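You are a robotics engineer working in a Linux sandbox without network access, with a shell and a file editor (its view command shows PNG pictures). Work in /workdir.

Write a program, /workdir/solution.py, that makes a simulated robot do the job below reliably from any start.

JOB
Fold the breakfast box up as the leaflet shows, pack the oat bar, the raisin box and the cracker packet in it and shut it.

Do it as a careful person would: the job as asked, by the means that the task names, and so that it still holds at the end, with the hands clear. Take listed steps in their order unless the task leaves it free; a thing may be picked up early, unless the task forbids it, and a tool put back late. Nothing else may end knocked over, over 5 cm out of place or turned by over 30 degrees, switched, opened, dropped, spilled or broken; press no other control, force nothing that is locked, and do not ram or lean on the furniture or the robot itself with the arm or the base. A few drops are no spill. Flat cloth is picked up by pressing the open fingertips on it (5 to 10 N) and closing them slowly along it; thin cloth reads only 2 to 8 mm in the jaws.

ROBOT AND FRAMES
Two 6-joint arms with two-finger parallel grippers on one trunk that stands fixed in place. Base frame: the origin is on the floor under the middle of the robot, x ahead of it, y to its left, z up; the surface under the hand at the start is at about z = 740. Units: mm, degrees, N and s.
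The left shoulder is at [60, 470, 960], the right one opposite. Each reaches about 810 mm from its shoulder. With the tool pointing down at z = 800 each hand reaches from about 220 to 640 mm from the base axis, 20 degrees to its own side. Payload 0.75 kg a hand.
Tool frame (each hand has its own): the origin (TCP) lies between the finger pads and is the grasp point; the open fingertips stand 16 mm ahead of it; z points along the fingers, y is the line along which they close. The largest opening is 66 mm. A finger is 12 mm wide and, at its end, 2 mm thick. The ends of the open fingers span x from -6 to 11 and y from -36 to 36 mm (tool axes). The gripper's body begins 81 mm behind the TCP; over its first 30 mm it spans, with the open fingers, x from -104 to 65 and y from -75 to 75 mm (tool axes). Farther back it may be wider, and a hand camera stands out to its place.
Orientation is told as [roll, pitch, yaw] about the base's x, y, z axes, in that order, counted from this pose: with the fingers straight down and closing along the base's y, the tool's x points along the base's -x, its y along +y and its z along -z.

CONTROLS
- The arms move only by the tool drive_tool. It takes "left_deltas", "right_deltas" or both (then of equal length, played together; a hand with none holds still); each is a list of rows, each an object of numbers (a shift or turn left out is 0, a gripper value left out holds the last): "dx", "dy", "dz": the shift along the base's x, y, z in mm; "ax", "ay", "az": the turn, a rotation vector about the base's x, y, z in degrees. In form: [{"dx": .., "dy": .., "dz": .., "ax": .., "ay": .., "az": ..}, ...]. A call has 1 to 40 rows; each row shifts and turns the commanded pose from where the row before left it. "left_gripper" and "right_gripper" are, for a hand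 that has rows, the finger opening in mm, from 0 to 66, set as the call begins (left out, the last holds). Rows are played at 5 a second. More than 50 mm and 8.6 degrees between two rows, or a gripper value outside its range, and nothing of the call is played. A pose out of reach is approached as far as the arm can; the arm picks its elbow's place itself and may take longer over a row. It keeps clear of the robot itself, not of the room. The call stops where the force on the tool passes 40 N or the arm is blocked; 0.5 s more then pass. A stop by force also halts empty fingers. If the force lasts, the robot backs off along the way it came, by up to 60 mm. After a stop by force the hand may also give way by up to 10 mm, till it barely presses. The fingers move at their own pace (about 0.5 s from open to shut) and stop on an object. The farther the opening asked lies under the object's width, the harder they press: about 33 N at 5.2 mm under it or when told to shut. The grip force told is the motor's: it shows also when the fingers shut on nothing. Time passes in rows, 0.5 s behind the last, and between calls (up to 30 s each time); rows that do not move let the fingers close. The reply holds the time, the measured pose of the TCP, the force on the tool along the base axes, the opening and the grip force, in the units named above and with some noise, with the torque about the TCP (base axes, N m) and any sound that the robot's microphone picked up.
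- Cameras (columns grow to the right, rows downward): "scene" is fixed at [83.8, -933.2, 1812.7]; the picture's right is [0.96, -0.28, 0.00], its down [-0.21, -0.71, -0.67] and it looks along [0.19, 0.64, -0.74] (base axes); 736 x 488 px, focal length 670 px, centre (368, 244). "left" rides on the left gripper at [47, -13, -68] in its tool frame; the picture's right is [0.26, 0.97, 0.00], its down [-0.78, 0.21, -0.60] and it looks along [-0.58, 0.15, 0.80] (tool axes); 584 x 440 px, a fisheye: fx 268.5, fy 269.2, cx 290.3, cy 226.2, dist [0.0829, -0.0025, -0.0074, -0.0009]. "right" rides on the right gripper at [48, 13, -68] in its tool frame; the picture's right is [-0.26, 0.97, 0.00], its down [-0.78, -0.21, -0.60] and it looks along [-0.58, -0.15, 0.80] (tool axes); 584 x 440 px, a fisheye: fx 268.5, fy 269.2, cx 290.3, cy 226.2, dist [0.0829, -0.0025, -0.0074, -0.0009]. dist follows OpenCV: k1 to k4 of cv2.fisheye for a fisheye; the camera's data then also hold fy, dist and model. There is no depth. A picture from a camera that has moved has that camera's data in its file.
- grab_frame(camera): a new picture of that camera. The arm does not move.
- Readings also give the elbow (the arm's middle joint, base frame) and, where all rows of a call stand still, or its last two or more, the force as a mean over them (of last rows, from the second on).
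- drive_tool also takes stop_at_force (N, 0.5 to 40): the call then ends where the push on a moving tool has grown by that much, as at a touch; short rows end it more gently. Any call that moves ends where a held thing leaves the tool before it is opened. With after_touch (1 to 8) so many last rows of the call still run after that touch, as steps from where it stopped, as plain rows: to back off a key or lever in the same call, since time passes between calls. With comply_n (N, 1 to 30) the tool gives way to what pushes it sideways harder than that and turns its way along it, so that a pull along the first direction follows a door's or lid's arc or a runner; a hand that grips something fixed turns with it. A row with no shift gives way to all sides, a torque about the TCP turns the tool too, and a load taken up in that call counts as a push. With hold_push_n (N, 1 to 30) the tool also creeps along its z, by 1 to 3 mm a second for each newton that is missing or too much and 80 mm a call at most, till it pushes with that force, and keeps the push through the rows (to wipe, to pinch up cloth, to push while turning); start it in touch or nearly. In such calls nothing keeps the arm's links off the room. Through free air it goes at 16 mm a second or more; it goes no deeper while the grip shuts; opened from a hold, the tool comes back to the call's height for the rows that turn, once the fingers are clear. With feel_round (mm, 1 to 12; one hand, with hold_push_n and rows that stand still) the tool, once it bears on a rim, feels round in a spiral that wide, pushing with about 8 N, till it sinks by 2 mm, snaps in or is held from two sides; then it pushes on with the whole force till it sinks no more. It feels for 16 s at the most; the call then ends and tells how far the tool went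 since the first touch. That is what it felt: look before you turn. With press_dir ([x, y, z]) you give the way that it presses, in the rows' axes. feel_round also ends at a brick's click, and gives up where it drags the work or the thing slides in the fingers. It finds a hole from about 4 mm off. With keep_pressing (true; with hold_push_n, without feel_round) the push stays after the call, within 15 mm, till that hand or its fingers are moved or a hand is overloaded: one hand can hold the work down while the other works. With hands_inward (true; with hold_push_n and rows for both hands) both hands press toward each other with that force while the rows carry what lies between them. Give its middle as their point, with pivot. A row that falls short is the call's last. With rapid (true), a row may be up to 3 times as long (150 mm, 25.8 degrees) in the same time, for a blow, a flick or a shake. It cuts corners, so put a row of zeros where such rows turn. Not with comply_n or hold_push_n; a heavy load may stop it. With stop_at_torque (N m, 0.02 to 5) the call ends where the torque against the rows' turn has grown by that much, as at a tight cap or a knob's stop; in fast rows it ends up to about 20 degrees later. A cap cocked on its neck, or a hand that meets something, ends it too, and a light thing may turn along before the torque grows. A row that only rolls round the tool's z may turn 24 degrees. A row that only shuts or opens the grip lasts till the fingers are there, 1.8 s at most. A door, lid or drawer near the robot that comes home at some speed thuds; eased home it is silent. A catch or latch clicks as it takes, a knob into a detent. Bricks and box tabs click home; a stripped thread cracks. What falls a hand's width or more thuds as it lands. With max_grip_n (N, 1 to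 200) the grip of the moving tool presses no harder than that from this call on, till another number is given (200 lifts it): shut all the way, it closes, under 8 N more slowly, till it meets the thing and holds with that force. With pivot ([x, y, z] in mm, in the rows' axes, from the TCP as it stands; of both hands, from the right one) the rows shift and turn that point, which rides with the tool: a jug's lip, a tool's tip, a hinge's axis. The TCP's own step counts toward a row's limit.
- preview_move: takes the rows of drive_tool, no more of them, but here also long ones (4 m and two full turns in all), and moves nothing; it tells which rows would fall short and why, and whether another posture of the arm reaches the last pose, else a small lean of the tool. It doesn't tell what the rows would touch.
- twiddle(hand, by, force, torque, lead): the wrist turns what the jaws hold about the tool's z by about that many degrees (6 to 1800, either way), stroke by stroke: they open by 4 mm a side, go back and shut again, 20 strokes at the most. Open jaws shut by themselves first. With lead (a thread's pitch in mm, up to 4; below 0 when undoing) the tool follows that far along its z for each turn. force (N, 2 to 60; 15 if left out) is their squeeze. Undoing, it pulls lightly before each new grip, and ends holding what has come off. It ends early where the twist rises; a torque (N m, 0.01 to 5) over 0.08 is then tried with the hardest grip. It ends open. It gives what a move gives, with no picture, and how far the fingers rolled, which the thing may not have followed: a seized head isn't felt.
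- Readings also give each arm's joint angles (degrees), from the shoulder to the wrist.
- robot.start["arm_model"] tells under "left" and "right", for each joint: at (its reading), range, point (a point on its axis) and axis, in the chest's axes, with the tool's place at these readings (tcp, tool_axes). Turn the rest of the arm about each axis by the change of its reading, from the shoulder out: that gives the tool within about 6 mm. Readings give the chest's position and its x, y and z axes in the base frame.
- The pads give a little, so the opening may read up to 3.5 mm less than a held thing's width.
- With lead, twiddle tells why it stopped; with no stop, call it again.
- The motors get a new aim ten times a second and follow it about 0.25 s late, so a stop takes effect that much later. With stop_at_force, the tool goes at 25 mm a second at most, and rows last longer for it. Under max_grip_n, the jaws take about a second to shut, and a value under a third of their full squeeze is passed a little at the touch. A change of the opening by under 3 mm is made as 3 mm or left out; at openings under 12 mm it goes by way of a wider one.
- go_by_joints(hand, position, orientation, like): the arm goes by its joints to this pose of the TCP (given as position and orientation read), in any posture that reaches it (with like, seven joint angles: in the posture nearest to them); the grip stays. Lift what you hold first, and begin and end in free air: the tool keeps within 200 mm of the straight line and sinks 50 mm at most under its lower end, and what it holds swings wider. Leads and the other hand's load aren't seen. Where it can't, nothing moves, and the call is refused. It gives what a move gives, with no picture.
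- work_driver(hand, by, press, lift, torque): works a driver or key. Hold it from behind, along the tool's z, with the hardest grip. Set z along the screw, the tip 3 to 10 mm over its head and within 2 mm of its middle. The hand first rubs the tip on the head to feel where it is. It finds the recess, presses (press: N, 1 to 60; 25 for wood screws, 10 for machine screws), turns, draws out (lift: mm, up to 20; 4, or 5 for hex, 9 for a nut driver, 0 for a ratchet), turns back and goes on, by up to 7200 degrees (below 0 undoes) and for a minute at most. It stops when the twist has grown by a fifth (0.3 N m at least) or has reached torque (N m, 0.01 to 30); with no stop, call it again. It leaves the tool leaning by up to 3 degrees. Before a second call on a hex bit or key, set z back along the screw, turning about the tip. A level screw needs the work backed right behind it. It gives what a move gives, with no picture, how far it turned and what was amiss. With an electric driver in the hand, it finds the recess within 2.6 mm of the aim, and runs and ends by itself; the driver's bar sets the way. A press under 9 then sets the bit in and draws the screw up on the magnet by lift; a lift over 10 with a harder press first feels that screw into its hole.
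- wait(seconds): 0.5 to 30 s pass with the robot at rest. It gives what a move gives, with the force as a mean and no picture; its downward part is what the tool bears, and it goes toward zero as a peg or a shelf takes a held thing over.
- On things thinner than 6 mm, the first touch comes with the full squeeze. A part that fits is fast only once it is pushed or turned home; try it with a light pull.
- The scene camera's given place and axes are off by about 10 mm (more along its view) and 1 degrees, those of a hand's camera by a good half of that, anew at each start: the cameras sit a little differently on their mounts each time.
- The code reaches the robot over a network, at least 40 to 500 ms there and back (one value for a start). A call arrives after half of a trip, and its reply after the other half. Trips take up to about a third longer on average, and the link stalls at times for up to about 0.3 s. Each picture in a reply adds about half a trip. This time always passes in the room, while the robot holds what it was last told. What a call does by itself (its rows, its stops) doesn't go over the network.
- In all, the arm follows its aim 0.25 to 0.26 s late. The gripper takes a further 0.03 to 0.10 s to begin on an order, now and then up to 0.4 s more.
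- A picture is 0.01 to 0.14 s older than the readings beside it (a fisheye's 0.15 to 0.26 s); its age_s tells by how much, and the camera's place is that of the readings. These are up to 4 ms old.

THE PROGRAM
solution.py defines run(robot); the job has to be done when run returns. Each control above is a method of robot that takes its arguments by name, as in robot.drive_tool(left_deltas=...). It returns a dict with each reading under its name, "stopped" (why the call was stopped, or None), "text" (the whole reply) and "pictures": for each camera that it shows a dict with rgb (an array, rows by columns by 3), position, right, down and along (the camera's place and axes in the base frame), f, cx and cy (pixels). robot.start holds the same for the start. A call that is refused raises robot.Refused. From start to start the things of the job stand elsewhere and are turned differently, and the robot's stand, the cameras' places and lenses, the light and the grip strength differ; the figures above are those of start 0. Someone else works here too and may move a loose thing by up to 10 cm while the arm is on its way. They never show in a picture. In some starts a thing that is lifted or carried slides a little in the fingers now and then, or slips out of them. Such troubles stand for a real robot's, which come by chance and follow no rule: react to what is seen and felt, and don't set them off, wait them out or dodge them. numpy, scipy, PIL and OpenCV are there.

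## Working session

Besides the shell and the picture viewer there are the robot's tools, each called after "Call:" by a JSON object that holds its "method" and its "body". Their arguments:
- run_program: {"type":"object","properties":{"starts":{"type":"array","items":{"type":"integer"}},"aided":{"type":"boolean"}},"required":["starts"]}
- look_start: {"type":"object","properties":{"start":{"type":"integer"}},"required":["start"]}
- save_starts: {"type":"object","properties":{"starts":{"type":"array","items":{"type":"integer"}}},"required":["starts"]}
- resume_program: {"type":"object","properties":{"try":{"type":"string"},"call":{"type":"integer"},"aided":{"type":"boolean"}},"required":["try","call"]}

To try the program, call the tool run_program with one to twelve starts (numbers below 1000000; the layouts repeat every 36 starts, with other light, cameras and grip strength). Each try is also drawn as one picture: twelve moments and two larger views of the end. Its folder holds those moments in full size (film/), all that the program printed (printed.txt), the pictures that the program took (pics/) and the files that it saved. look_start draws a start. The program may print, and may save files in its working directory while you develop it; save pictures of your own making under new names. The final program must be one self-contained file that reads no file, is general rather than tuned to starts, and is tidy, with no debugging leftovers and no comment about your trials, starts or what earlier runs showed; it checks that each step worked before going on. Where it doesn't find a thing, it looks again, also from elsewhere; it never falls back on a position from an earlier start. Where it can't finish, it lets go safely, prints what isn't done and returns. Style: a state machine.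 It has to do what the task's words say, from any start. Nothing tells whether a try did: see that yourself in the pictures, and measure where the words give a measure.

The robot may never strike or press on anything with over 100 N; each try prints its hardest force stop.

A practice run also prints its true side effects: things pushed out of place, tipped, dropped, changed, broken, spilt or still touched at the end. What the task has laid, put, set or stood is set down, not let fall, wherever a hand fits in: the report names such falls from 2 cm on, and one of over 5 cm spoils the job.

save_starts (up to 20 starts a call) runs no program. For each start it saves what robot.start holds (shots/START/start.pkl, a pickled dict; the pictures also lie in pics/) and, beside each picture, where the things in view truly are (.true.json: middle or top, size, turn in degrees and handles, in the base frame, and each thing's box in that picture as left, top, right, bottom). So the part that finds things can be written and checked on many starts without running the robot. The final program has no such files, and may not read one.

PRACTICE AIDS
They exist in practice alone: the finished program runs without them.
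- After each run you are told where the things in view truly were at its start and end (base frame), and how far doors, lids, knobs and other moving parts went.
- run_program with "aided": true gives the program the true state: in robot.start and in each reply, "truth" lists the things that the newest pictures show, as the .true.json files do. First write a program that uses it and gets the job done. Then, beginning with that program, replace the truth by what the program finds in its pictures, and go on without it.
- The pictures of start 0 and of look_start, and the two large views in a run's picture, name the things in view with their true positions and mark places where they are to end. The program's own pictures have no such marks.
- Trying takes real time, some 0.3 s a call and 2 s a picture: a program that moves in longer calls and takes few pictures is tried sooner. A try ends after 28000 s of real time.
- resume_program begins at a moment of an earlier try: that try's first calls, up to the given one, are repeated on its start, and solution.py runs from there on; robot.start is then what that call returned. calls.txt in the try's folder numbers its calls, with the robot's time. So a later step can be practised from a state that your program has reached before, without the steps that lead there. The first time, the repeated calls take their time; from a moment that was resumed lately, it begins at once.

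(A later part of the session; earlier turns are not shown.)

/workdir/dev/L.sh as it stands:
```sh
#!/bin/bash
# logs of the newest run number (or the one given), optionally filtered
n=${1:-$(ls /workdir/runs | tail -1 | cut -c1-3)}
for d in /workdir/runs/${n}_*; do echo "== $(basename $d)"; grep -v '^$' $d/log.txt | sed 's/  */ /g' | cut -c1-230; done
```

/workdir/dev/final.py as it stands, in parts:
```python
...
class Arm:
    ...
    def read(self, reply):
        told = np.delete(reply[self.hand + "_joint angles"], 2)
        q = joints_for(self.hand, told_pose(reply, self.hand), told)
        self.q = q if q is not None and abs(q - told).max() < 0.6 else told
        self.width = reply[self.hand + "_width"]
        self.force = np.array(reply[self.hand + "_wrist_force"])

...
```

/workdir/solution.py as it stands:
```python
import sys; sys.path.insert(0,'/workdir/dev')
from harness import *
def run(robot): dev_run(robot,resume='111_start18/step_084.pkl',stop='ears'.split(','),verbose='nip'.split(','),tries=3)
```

```bash
cd /workdir/dev; bash L.sh | cut -c1-200
```

```text
== 112_start18
SIDE_WALLS 84
 survey 87 t167 [402 -56 2.2] err [8.4 6.9 0.5] 321/328
 > nip right near side
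 nip:10 88 r [-121 -39 27] e [-1.2 -2.2 -0.1] F [1, 2, 4] w63 ns=0.1 394.0 -63.0
 nip:12 90 r [-121 -39 8.6] e [-1.0 -1.8 -0.1] F [-1, -1, 4] w63 ns=0.1 394.0 -63.0
 nip:13 91 r [-122 -40 1.6] e [-1.3 -2.7 -0.1] F [-2, -4, 17] w62 ns=0.1 394.0 -63.0
 nip:14 92 r [-120 -40 1.7] e [-1.8 -2.6 -0.1] F [-8, -12, 22] w59 ns=0.1 394.0 -63.0
 jaws 93 w54.0 g15 [-118 -39 1.6] ns=0.1
 nip:19 94 r [-109 -38 15.0] e [0.8 -1.0 -3.2] F [-5, -6, 16] w38 ns=5.7 393.0 -62.0
 nip:20 95 r [-111 -36 56] e [1.5 1.0 -0.7] F [9, 10, -4] w41 ns=5.7 393.0 -62.0
SIDE_WALLS 95
 survey 98 t187 [401 -55 2.1] err [8.1 7.2 0.5] 317/323 ns 5/(5.7)
 > nip right near side
 nip:10 99 r [-122 -34 29] e [-1.8 3.0 2.3] F [0, 0, 3] w63 ns=5.7 393.0 -62.0
 nip:12 101 r [-120 -35 10.9] e [-0.0 2.1 2.2] F [1, 2, 4] w63 ns=5.7 393.0 -62.0
 nip:13 102 r [-121 -38 1.4] e [-1.1 -0.6 -0.3] F [-1, -1, 18] w62 ns=5.7 393.0 -62.0
 nip:14 103 r [-119 -37 1.6] e [-1.7 -0.3 -0.2] F [-6, -7, 20] w59 ns=5.7 393.0 -62.0
 jaws 104 w52.1 g15 [-119 -37 1.7] ns=5.9
 nip:19 105 r [-114 -35 17.5] e [-5.0 2.1 -0.2] F [-12, -9, 20] w45 ns=43.7 397.0 -60.0
 nip:20 106 r [-113 -35 55] e [-0.7 1.8 -1.4] F [8, 8, -4] w48 ns=16.7 399.0 -61.0
SIDE_WALLS 106
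 survey 109 t207 [406 -53 1.6] err [7.8 7.3 0.4] 313/322 ns 15/(16.7)
 > sweep near side
 STOP 134 stopped in row 1 (right hand): the force on the tool passed its limit at 40 N (the readings are from after the stop); the commanded pose is now the me
PRINT Setback at the side walls: stopped in row 1 (right hand): the force on the tool passed its limit at 40 N (the readings are from after the stop); the commanded pose is now the measured one
 > let_go
SIDE_WALLS 138
 survey 142 t249 [426 -59 2.4] err [7.8 7.2 0.4] 321/340 ns 96/(93.2) nfe -40/-40.7 nbe -40/-40.8
 > move_box
SIDE_WALLS 151
 survey 154 t274 [381 -46 1.3] err [7.6 7.1 0.4] 314/325
 > nip right far side
 nip:10 155 r [122 -78 32] e [1.8 -0.1 4.9] F [1, 1, 3] w63 fs=0.4 373.0 -53.0
 nip:12 157 r [122 -79 11.1] e [1.4 -0.9 2.5] F [-1, -1, 2] w63 fs=0.4 373.0 -53.0
 nip:13 158 r [120 -81 2.6] e [-0.2 -2.9 0.9] F [6, 5, 13] w62 fs=0.4 373.0 -53.0
 nip:14 159 r [119 -81 2.8] e [1.7 -3.1 1.0] F [14, 10, 10] w58 fs=0.4 374.0 -53.0
 nip:16 160 r [119 -81 2.9] e [1.5 -3.3 1.1] F [-2, -2, 18] w58 fs=0.4 374.0 -53.0
 jaws 161 w52.4 g14 [118 -81 2.6] fs=0.4
 nip:19 162 r [109 -82 16.1] e [0.4 -3.7 -1.6] F [8, 6, 15] w38 fs=5.4 374.0 -53.0
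 nip:20 163 r [114 -80 54] e [1.6 -1.9 -2.1] F [1, 0, -5] w41 fs=5.4 369.0 -56.0
SIDE_WALLS 163
 survey 166 t296 [377 -49 0.9] err [7.7 7.2 0.4] 309/321 fs 5/(5.4)
 > nip right far side
 nip:10 167 r [121 -78 34] e [1.2 0.1 7.7] F [2, 1, 3] w65 fs=5.4 369.0 -56.0
 nip:10 168 r [121 -78 25] e [0.4 0.1 -1.2] F [-5, -4, 2] w65 fs=5.4 369.0 -56.0
 nip:12 170 r [121 -78 6.9] e [0.4 -0.0 -1.8] F [1, 1, 4] w65 fs=5.4 369.0 -56.0
 nip:13 171 r [120 -79 2.7] e [-0.4 -1.2 0.9] F [-9, -6, 15] w65 fs=5.4 369.0 -56.0
 nip:14 172 r [120 -79 2.3] e [2.7 -1.6 0.5] F [12, 8, 10] w60 fs=5.4 370.0 -56.0
 nip:16 173 r [120 -80 2.4] e [2.3 -1.9 0.6] F [12, 7, 20] w59 fs=5.4 370.0 -56.0
 jaws 174 w52.8 g16 [118 -80 2.6] fs=5.4
 nip:19 175 r [114 -80 18.5] e [5.4 -2.2 0.7] F [9, 6, 19] w44 fs=43.8 368.0 -56.0
 nip:20 176 r [113 -79 51] e [0.7 -0.8 -5.1] F [0, 2, -5] w47 fs=17.4 360.0 -60.0
SIDE_WALLS 176
 survey 179 t319 [368 -53 0.0] err [7.5 7.1 0.3] 299/307 fs 17/(17.4)
 > sweep far side
SIDE_WALLS 210
 survey 213 t363 [366 -54 -1.0] err [7.5 7.4 0.4] 291/327 fs 91/(89.8) ffe -37/-37.0 fbe -38/-37.0
END 213 t 363.1
```

```bash
cd /workdir/dev; grep -B4 -A8 "STOP 526" /workdir/runs/111_start19/log.txt | cut -c1-170; grep -l "held thing left" /workdir/runs/*/log.txt | while read f; do grep -B2 "held thing left" $f | grep -q packets && grep -H "held thing left" $f | cut -c14-90; done | tail; awk 'length>120{print FILENAME":"FNR": "length}' parts/*.py; cat > lint.py <<'E'
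import ast,sys,collections,re
src=open('final.py').read(); T=ast.parse(src)
words=collections.Counter(re.findall(r'\w+',src))
for n in ast.walk(T):
    if isinstance(n,(ast.FunctionDef,ast.ClassDef)) and words[n.name]<2 and not n.name.startswith('__'): print('unused def',n.name)
    if isinstance(n,ast.FunctionDef):
        st={x.id for x in ast.walk(n) if isinstance(x,ast.Name) and isinstance(x.ctx,ast.Store)}|{a.arg for a in n.args.args}
        ld={x.id for x in ast.walk(n) if isinstance(x,ast.Name) and isinstance(x.ctx,ast.Load)}
        u=st-ld-{'_','self'}
        if u: print(n.name,u)
for n in T.body:
    if isinstance(n,ast.Assign):
        for x in ast.walk(n.targets[0]):
            if isinstance(x,ast.Name) and words[x.id]<2: print('unused const',x.id)
attrs=collections.Counter((x.attr,type(x.ctx).__name__) for x in ast.walk(T) if isinstance(x,ast.Attribute))
print('attrs never read',[a for (a,c) in attrs if c=='Store' and not attrs[(a,'Load')]])
E
python3 lint.py
```

```text
PACK 517
  packets 519 oat [247 379 13.0]e[-6.8 1.1 0.1]
  > move_packet oat bar
  packets 522 oat [249 378 13.0]e[-5.1 -0.5 0.2]
   STOP 526 stopped in row 4 (left hand): the held thing left the tool; the commanded pose is now the measured one
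  packets 531
  packets 533 oat [251 381 15.0]e[-7.3 3.7 1.3]
  packets 535 oat [252 378 14.0]e[-5.7 1.1 0.1]
PACK 535
  survey 538 t956 [384 156 0.3] err [-3.9 0.4 0.3]  205/231 back 22/19.3 lid -6/-1.4 nw 93/88.9
  packets 540 oat [253 378 14.0]e[-5.5 1.4 0.5]
  > move_packet oat bar
  packets 543 oat [253 376 14.0]e[-5.2 -0.8 0.4]
/071_start5/log.txt:   STOP 43 stopped in row 7 (left hand): the held thing l
/096_start2/log.txt:   STOP 554 stopped in row 4 (left hand): the held thing 
/104_start5/log.txt:   STOP 616 stopped in row 5 (left hand): the held thing 
/111_start19/log.txt:   STOP 526 stopped in row 4 (left hand): the held thing
parts/6_job.py:480: 123
parts/6_job.py:507: 123
parts/6_job.py:641: 123
parts/6_job.py:652: 124
parts/6_job.py:848: 123
parts/6_job.py:894: 124
attrs never read ['fit']
```

```bash
cd /workdir; wc -l dev/parts/*.py; cat dev/ed.py; cat dev/S.sh; cat dev/build.sh
```

```text
  237 dev/parts/1_geo.py
  116 dev/parts/2_box.py
  232 dev/parts/3_vis.py
  158 dev/parts/4_est.py
  254 dev/parts/5_rig.py
  905 dev/parts/6_job.py
 1902 total
class Ed:
    def __init__(s,n): s.p=__import__('glob').glob('/workdir/dev/parts/%d_*.py'%n)[0]; s.s=open(s.p).read()
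    def rep(s,a,b,n=1):
        assert s.s.count(a)==n,(a,s.s.count(a)); s.s=s.s.replace(a,b); s.save()
    def span(s,a,b,new):
        assert s.s.count(a)==1,(a,s.s.count(a)); i=s.s.index(a); j=s.s.index(b,i+1); s.s=s.s[:i]+new+s.s[j:]; s.save()
    def save(s): open(s.p,'w').write(s.s)
#!/bin/bash
# S.sh resume stop verbose tries
r=None; [ "$1" != - ] && r="'$(cd /workdir/runs; ls -d ${1%/*}* | head -1)/step_$(printf %03d ${1#*/}).pkl'"
cat > /workdir/solution.py <<F
import sys; sys.path.insert(0,'/workdir/dev')
from harness import *
def run(robot): dev_run(robot,resume=$r,stop='$2'.split(','),verbose='$3'.split(','),tries=${4:-99})
F
bash /workdir/dev/build.sh; tail -1 /workdir/solution.py
#!/bin/bash
cat /workdir/dev/parts/[1-6]_*.py > /workdir/dev/final.py
python3 -c "import sys; sys.path.insert(0,'/workdir/dev'); import final"
```

```bash
cd /workdir; sed -n 1,420p dev/parts/6_job.py
```

```text
# ---------------------------------------------------------------- the job

# Places of the box (x, y, yaw) at which the hands reach its parts.
SIDE_PLACE = {"near": (400, -55, 0), "far": (376, -52, 0)}
EAR_PLACE = {"near": (396, -45, 0), "far": (378, -48, 0)}
FRONT_PLACE = (382, -45, 0)
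LID_PLACE = (386, 153, 0)
PLACE_TOLERANCE = (10, 14, 4)
# Parts of the table that have to be free of packets while the tray is folded, and while the lid is.
TRAY_ROOM = [rectangle((395, -200, 0), 340, 670), rectangle((388, 0, 0), 276, 420)]
LID_ROOM = TRAY_ROOM + [rectangle((388, 50, 0), 276, 500)]
WALL = 48.3
LID_FLAP = 39.6
BACK_CREASE = (0, -101.6, CARD / 2)
TRAY_WALLS = [(-96, 0, 90), (96, 0, 90), (0, 98.5, 0), (0, -101, 0)]
LOCKED_FRONT = {"front": 89.5, "top": 80.5, "inner": 99.0}

# Views (x, y, height, heading, lean, aside) from which the box and the packets are sought.
BOX_VIEWS = [{"left": (350, 230, 230, -90, 15), "right": (330, -190, 260, 0, 0)},
             {"left": (300, 90, 190, -45, 15), "right": (380, -350, 180, 90, 12)},
             {"left": (420, 110, 170, -120, 20), "right": (300, -270, 170, 40, 15)},
             {"left": (330, 60, 210, 0, 0, -22), "right": (400, -330, 220, -20, -10, 10)}]
PACKET_VIEWS = [(330, 230, 270, 0, -5), (430, 330, 240, -90, -5), (400, 150, 230, -20, 10), (330, 330, 220, 0, -15),
                (420, 60, 200, -90, 15, -15)]
# Views of the blank at its first place that make the estimate of the arms sharp.
GAUGING_VIEWS = [{"left": (370, 120, 110, 0, 10, -15), "right": (380, -330, 130, 90, 30)},
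                 {"left": (420, 150, 120, -90, 35), "right": (340, -240, 120, 0, 15, 10)},
                 {"left": (390, 110, 130, 90, -25), "right": (420, -260, 150, 90, -5, -15)},
                 {"left": (350, 130, 120, -30, -15), "right": (390, -230, 130, -90, -25)},
                 {"left": (400, 140, 140, -90, 5, 20), "right": (350, -260, 110, 60, 10, 20)}]

STEPS = {"find_box": "finding the box", "make_room": "moving the packets aside", "lay_out": "laying the blank out",
         "side_walls": "the side walls", "ears": "the ears", "front_wall": "the front wall",
         "move_tray": "moving the tray", "back_wall": "the back wall", "wings": "the lid's wings",
         "tuck": "the lid's flap", "pack": "packing", "shut": "shutting the lid"}


def wall_grip(hand="left", end="near", height=25):
    """A hand's pose astride a side wall, in the box frame."""
    return slanted((96.5 * ENDS[end], -30 * SIDE[hand], height), 35 * SIDE[hand], X * SIDE[hand])


def reach_to(place, hand="left"):
    """How far a place on the table lies from a shoulder."""
    return np.linalg.norm(place[:2] - shoulder(hand)[:2])


class Job(Rig):
    """The state machine. Each state returns the name of the next one."""

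    def __init__(self, robot):
        super().__init__(robot)
        self.state, self.attempts = "find_box", Counter()
        self.doubts, self.packets, self.fallen = {}, {}, set()
        self.fresh = self.alarmed = False

    def run(self):
        try:
            while self.state != "done":
                self.step()
            print("The box is folded, packed and shut.")
        except GiveUp as reason:
            self.let_go()
            left = list(STEPS.values())[list(STEPS).index(self.state):]
            print(f"Gave up ({reason}). Not done: {', '.join(left)}.")

    def step(self):
        try:
            self.state = getattr(self, self.state)()
        except (Setback, self.robot.Refused) as reason:
            self.attempt("setbacks at " + STEPS[self.state], 8)
            print(f"Setback at {STEPS[self.state]}: {reason}")
            self.let_go()

    def attempt(self, name, limit):
        """Count a try; returns how many went before it."""
        self.attempts[name] += 1
        if self.attempts[name] > limit:
            raise GiveUp(f"{name}: {limit} tries")
        return self.attempts[name] - 1

    def let_go(self):
        """Open the fingers a little, and draw the hands back and up, or else lift them from the shoulder."""
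        self.goal = {hand: self.at(hand) for hand in HANDS}
        self.fresh = False
        for hand, arm in self.arms.items():
            back = self.goal[hand] @ pose(position=-40 * Z)
            ways = ([back, raised(back, max(0, TABLE + self.headroom() - apply(back, TIP)[2]))],
                    [self.world.tool(hand, arm.q - (0, angle, 0, 0, 0, 0)) for angle in (4, 8, 12, 16)])
            for way in ways:
                try:
                    self.jaws(hand, min(OPEN, arm.width + 14))
                    self.go({hand: way}, push={hand: NO_PUSH}, step=20)
                    break
                except (Setback, self.robot.Refused):
                    self.goal[hand] = self.at(hand)

    # -------------------------------------------------------------- looking

    def angle(self, crease):
        return self.world.angles()[crease]

    def headroom(self):
        """A height at which the fingertips pass over the box."""
        return max(110, box_outline(self.world.angles())[:, 2].max() + 45)

    def expect(self, doubts):
        """Note that the hands are about to change these creases: (expected, least, most) for each."""
        self.doubts.update(doubts)
        self.fresh = False

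    def lookouts(self, turn):
        """Poses from which the hands see the whole box; each turn gives other ones."""
        across, rear = {"wings": (-85, -340), "tuck": (0, -430)}.get(self.state, (0, -190))
        height, aside = max(200, self.headroom()), (0, 45, -35)[turn % 3]
        box = self.world.box()
        return {"left": box @ slanted((aside, 190, height), -20, X),
                "right": box @ slanted((across + aside, rear, height), 20, -X)}

    def survey(self):
        """Measure the box's place and the creases in doubt, unless nothing has been touched since the last time."""
        for turn in range(4):
            if self.fresh:
                return
            self.travel(self.lookouts(turn), self.headroom(), grip=dict.fromkeys(HANDS, OPEN))
            pictures = [self.picture(hand) for hand in HANDS]
            self.world.loosen(10, 3)
            for name in self.world.loose_creases():
                self.world.set_crease(name, self.angle(name), 1.0 if name in SEEN_AGAINST_CARD else 3.0)
            if turn:
                self.world.loosen(60, 15)
                self.world.x[World.BOX] = self.world.search(pictures, self.world.place(), (100, 100, 20))
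            if self.world.observe(pictures, self.doubts):
                self.doubts, self.fresh = {}, True
        if not self.fresh:
            raise Setback("the box is not made out")

    def glance(self, hand):
        """Make sure, from close by, that the box is still where it was, unless that has just been measured anew."""
        if self.alarmed:
            self.alarmed = False
            return
        pictures = [self.picture(hand)]
        pictures[0].discount_floor(self.world.camera(pictures[0]), NEAR_STRIP[-1])
        place, before = self.world.sketch(pictures, {}), self.world.place()
        coverage, outline = self.world.coverage(pictures), box_outline(self.world.angles())
        if np.abs((place - before) / (1, 1, 0.25)).max() > 12 and \
                coverage(place, outline) - coverage(before, outline) > 600:
            self.alarmed = True
            raise Setback("the box has been moved")

    def seek_packet(self, name):
        """Find a packet, first where it was last seen, and measure its place from close by."""
        def look(view):
            self.travel({"left": view}, self.headroom(), grip={"left": OPEN})
            return name in self.note_packets(self.picture("left"))

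        if name in self.packets and look(self.view_of(self.packets.pop(name))):
            return
        for view in PACKET_VIEWS:
            if look(facing(*view)):
                rough = self.packets.pop(name)
                if not look(self.view_of(rough)):
                    self.packets[name] = rough
                return
        raise Setback(f"the {name} is not found")

    def view_of(self, place):
        """A pose from which the left camera looks down on a place."""
        away = np.subtract(place[:2], shoulder("left")[:2])
        reach = np.linalg.norm(away)
        spot = shoulder("left")[:2] + unit(away) * min(reach, 540)
        return facing(max(spot[0], 290), spot[1], max(130, self.headroom()), bearing(away),
                      np.interp(reach, (450, 680), (-8, 15)))

    def note_packets(self, picture):
        """Note the place of each packet that is new in the picture or has clearly moved; returns their names."""
        seen, camera = [], self.world.camera(picture)
        self.table_seen += bare_table(picture, camera, self.world.box() @ panel_poses(self.world.angles()))
        for name, packet in PACKETS.items():
            place, fit = find_packet(picture, camera, packet)
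            if name in self.packets:
                news = fit > 0.88 and np.linalg.norm(place[:2] - self.packets[name][:2]) > 20
            else:
                news = fit > 0.65 and place[1] > -150
            if news:
                self.packets[name] = place
                seen.append(name)
        return seen

    def footprint(self, name, margin, place=None):
        packet = PACKETS[name]
        return rectangle(self.packets[name] if place is None else place,
                         packet.length + 2 * margin, packet.width + 2 * margin)

    def box_footprint(self, place=None):
        box = self.world.box() if place is None else on_table(*place)
        return apply(box, box_outline(self.world.angles()))[:, :2]

    # -------------------------------------------------------------- the states

    def find_box(self):
        self.attempt("finding the box", 3)
        sightings = Counter()
        for views in BOX_VIEWS:
            self.travel({hand: facing(*view) for hand, view in views.items()}, 150, grip=dict.fromkeys(HANDS, OPEN))
            for hand in reversed(HANDS):
                pictures = [self.picture(hand)]
                if not sightings:
                    self.world.x[World.BOX] = self.world.search(pictures, np.array([390, -125, 0]), (100, 160, 28))
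                if self.world.observe(pictures):
                    sightings[hand] += 1
        return "make_room" if min(sightings[hand] for hand in HANDS) >= 2 else "find_box"

    def make_room(self):
        return "make_room" if self.shift_a_packet(TRAY_ROOM) else "lay_out"

    def lay_out(self):
        self.survey_blank()
        if not self.bring_to(SIDE_PLACE["near"], "near"):
            return "lay_out"
        for views in GAUGING_VIEWS:
            self.travel({hand: facing(*view) for hand, view in views.items()}, 110)
            for hand in HANDS:
                self.world.observe([self.picture(hand)])
        self.fresh = False
        return "side_walls"

    def side_walls(self):
        self.survey()
        for end in ENDS:
            if self.angle(end + " side") < 80:
                if self.bring_to(SIDE_PLACE[end], end):
                    self.attempt(end + " side wall", 9)
                    self.fold_side(end)
                return "side_walls"
        return "ears"

    def ears(self):
        self.survey()
        for end in ("far", "near"):
            for hand, name in (("right", end + " back ear"), ("left", end + " front ear")):
                if self.angle(name) < 72:
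                    if self.bring_to(EAR_PLACE[end], end):
                        self.attempt(name, 6)
                        self.fold_ear(hand, end, name)
                    return "ears"
        return "front_wall"

    def front_wall(self):
        self.survey()
        front, top, inner = (self.angle(name) for name in ("front", "top", "inner"))
        if front > 80 and (self.clicks >= 2 or self.attempts["pressing the tabs home"] >= 3):
            for name, angle in LOCKED_FRONT.items():
                self.world.set_crease(name, angle, 0.05)
            return "move_tray"
        if not self.bring_to(FRONT_PLACE, slack=1.2):
            return "front_wall"
        self.attempt("front wall", 14)
        if front < 10 and 2 * front + top + inner < 5:
            self.expect({"inner": (9, 0, 30)})
            self.nip("left", "inner", 0, 45.3, inside=11, lean=12)
        elif top + inner < 35:
            self.break_wall_top()
        else:
            self.lock_front(half_done=self.attempt("pressing the tabs home", 8) > 0 and front > 38)
        return "front_wall"

    def move_tray(self):
        self.survey()
        if self.lies_at(LID_PLACE):
            return "back_wall"
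        if not self.shift_a_packet(LID_ROOM):
            self.bring_to(LID_PLACE)
        return "move_tray"

    def back_wall(self):
        self.survey()
        if self.attempts["raised back wall"] and self.angle("back") > 14:
            return "wings"
        if self.bring_to(LID_PLACE):
            self.attempt("back wall", 8)
            if self.angle("back") + self.angle("lid") < 7:
                self.break_back_wall()
            else:
                self.raise_back_wall()
                self.attempts["raised back wall"] += 1
        return "back_wall"

    def wings(self):
        self.survey()
        for end in ENDS:
            if self.angle(end + " wing") < 82:
                if self.bring_to(LID_PLACE, end):
                    self.attempt(end + " wing", 8)
                    if self.angle(end + " wing") < 8:
                        self.start_wing(end)
                    else:
                        self.fold_wing(end)
                return "wings"
        return "tuck"

    def tuck(self):
        self.survey()
        if self.angle("back") < 12:
            return "back_wall"
        if self.angle("tuck") > 40:
            return "pack"
        if self.bring_to(LID_PLACE):
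            self.attempt("the lid's flap", 6)
            self.fold_tuck()
        return "tuck"

    def pack(self):
        self.survey()
        for name in PACKETS:
            if name in self.fallen or not self.is_packed(name):
                self.attempt("packing the " + name, 8)
                self.seek_packet(name)
                berth = raised(on_table(*self.berth(name)), CARD)
                if not self.is_packed(name) or name in self.fallen and self.plan_grasp(name, berth):
                    self.move_packet(name, berth)
                else:
                    self.fallen.discard(name)
                self.fresh = False
                return "pack"
        return "shut"

    def shut(self):
        self.survey()
        if self.angle("back") > 78 and self.angle("back") + self.angle("lid") > 174:
            return "done"
        if self.angle("back") + self.angle("lid") > 60 or self.bring_to(LID_PLACE, slack=1.5):
            self.attempt("shutting the lid", 6)
            self.shut_lid()
        return "shut"

    # -------------------------------------------------------------- moving the box

    def lies_at(self, place, slack=1.0):
        """Whether the box lies at a place. After repeated setbacks it has to do so more closely."""
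        if self.attempts["setbacks at " + STEPS[self.state]] > 1:
            slack = 0.7
        return (np.abs(self.world.place() - place) < slack * np.array(PLACE_TOLERANCE)).all()

    def bring_to(self, place, end=None, slack=1.0):
        """Move the box to a place; True if it lay there already. Creases at the near end need the table under them."""
        if end == "near":
            place = place + max(0, self.table_edge() + 126 - place[0]) * np.array([1, 0.5, 0])
        if self.lies_at(place, slack):
            return True
        self.attempt("placing the box for " + STEPS[self.state], 14)
        self.move_box(place)
        return False

    def survey_blank(self):
        """Measure the flat blank's place, wherever on the table it lies."""
        self.travel({hand: facing(*view) for hand, view in BOX_VIEWS[1].items()}, 110)
        pictures = [self.picture(hand) for hand in HANDS]
        self.world.loosen(10, 3)
        if not self.world.observe(pictures):
            self.world.loosen(60, 15)
            self.world.x[World.BOX] = self.world.search(pictures, self.world.place(), (100, 100, 20))
            if not self.world.observe(pictures):
                raise Setback("the box is not made out")

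    def pressing_pose(self, hand, point, height, width, path):
        """The fingertips press on a point of a path, and lean away from the shoulder as far as reach needs."""
        def lean(at):
            return np.interp(reach_to(at, hand), (510, 570, 660, 720), (0, 15, 33, 45))

        heading = bearing(np.mean(path, 0)[:2] - shoulder(hand)[:2]) if max(map(lean, path)) else 0
        return seated(facing(*point[:2], 0, heading, lean(point)), width, height)

    def drag_blank(self, target):
        start = self.world.place()
        across = np.clip(400 - apply(self.world.box(), (0, -165, 0))[0], -70, 70)
        spots = {"left": (0, 170, 0), "right": (across, -165, 0)}
        paths = {hand: [apply(on_table(*place), spots[hand]) for place in (start, target)] for hand in HANDS}

        def tool_at(place, height):
            return {hand: self.pressing_pose(hand, apply(on_table(*place), spots[hand]), CARD + height, 10, paths[hand])
                    for hand in HANDS}

        self.expect({})
        self.travel(tool_at(start, 40), 110, grip=dict.fromkeys(HANDS, 10))
        self.glance("left")
        self.drag(tool_at, start, target, 8)
        self.world.x[World.BOX] = target

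    def take_wall(self, hand, grip):
        tool = self.world.box() @ grip
        self.travel({hand: raised(tool, 55)}, self.headroom(), grip={hand: 34})
        self.glance(hand)
        self.glide({hand: tool}, step=20)
        self.jaws(hand, 0)

    def leave_wall(self, hand):
        self.go({hand: self.goal[hand]}, push={hand: NO_PUSH})
        self.jaws(hand, 34)
        self.go({hand: raised(self.goal[hand], 70)})

    def move_box(self, target):
        """Slide the box by a side wall that stands and is in reach, or else under the fingertips."""
        hands = HANDS if self.angle("back") < 10 else ["left"]
        for hand, grip in [(hand, wall_grip(hand, end)) for hand in hands for end in ENDS
                           if self.angle(end + " side") > 70]:
            start, end = self.world.box() @ grip, on_table(*target) @ grip
            if self.margin(hand, [start, end]) > 3 and self.can_reach(hand, start, self.headroom()):
                self.expect({})
                self.take_wall(hand, grip)
                self.go({hand: end}, step=15, turn=3, rest=1)
                self.world.x[World.BOX] = target
                return self.leave_wall(hand)
        if self.angle("front") > 10:
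            raise Setback("no wall of the box is in reach")
        return self.drag_blank(target)

    # -------------------------------------------------------------- moving the packets
```

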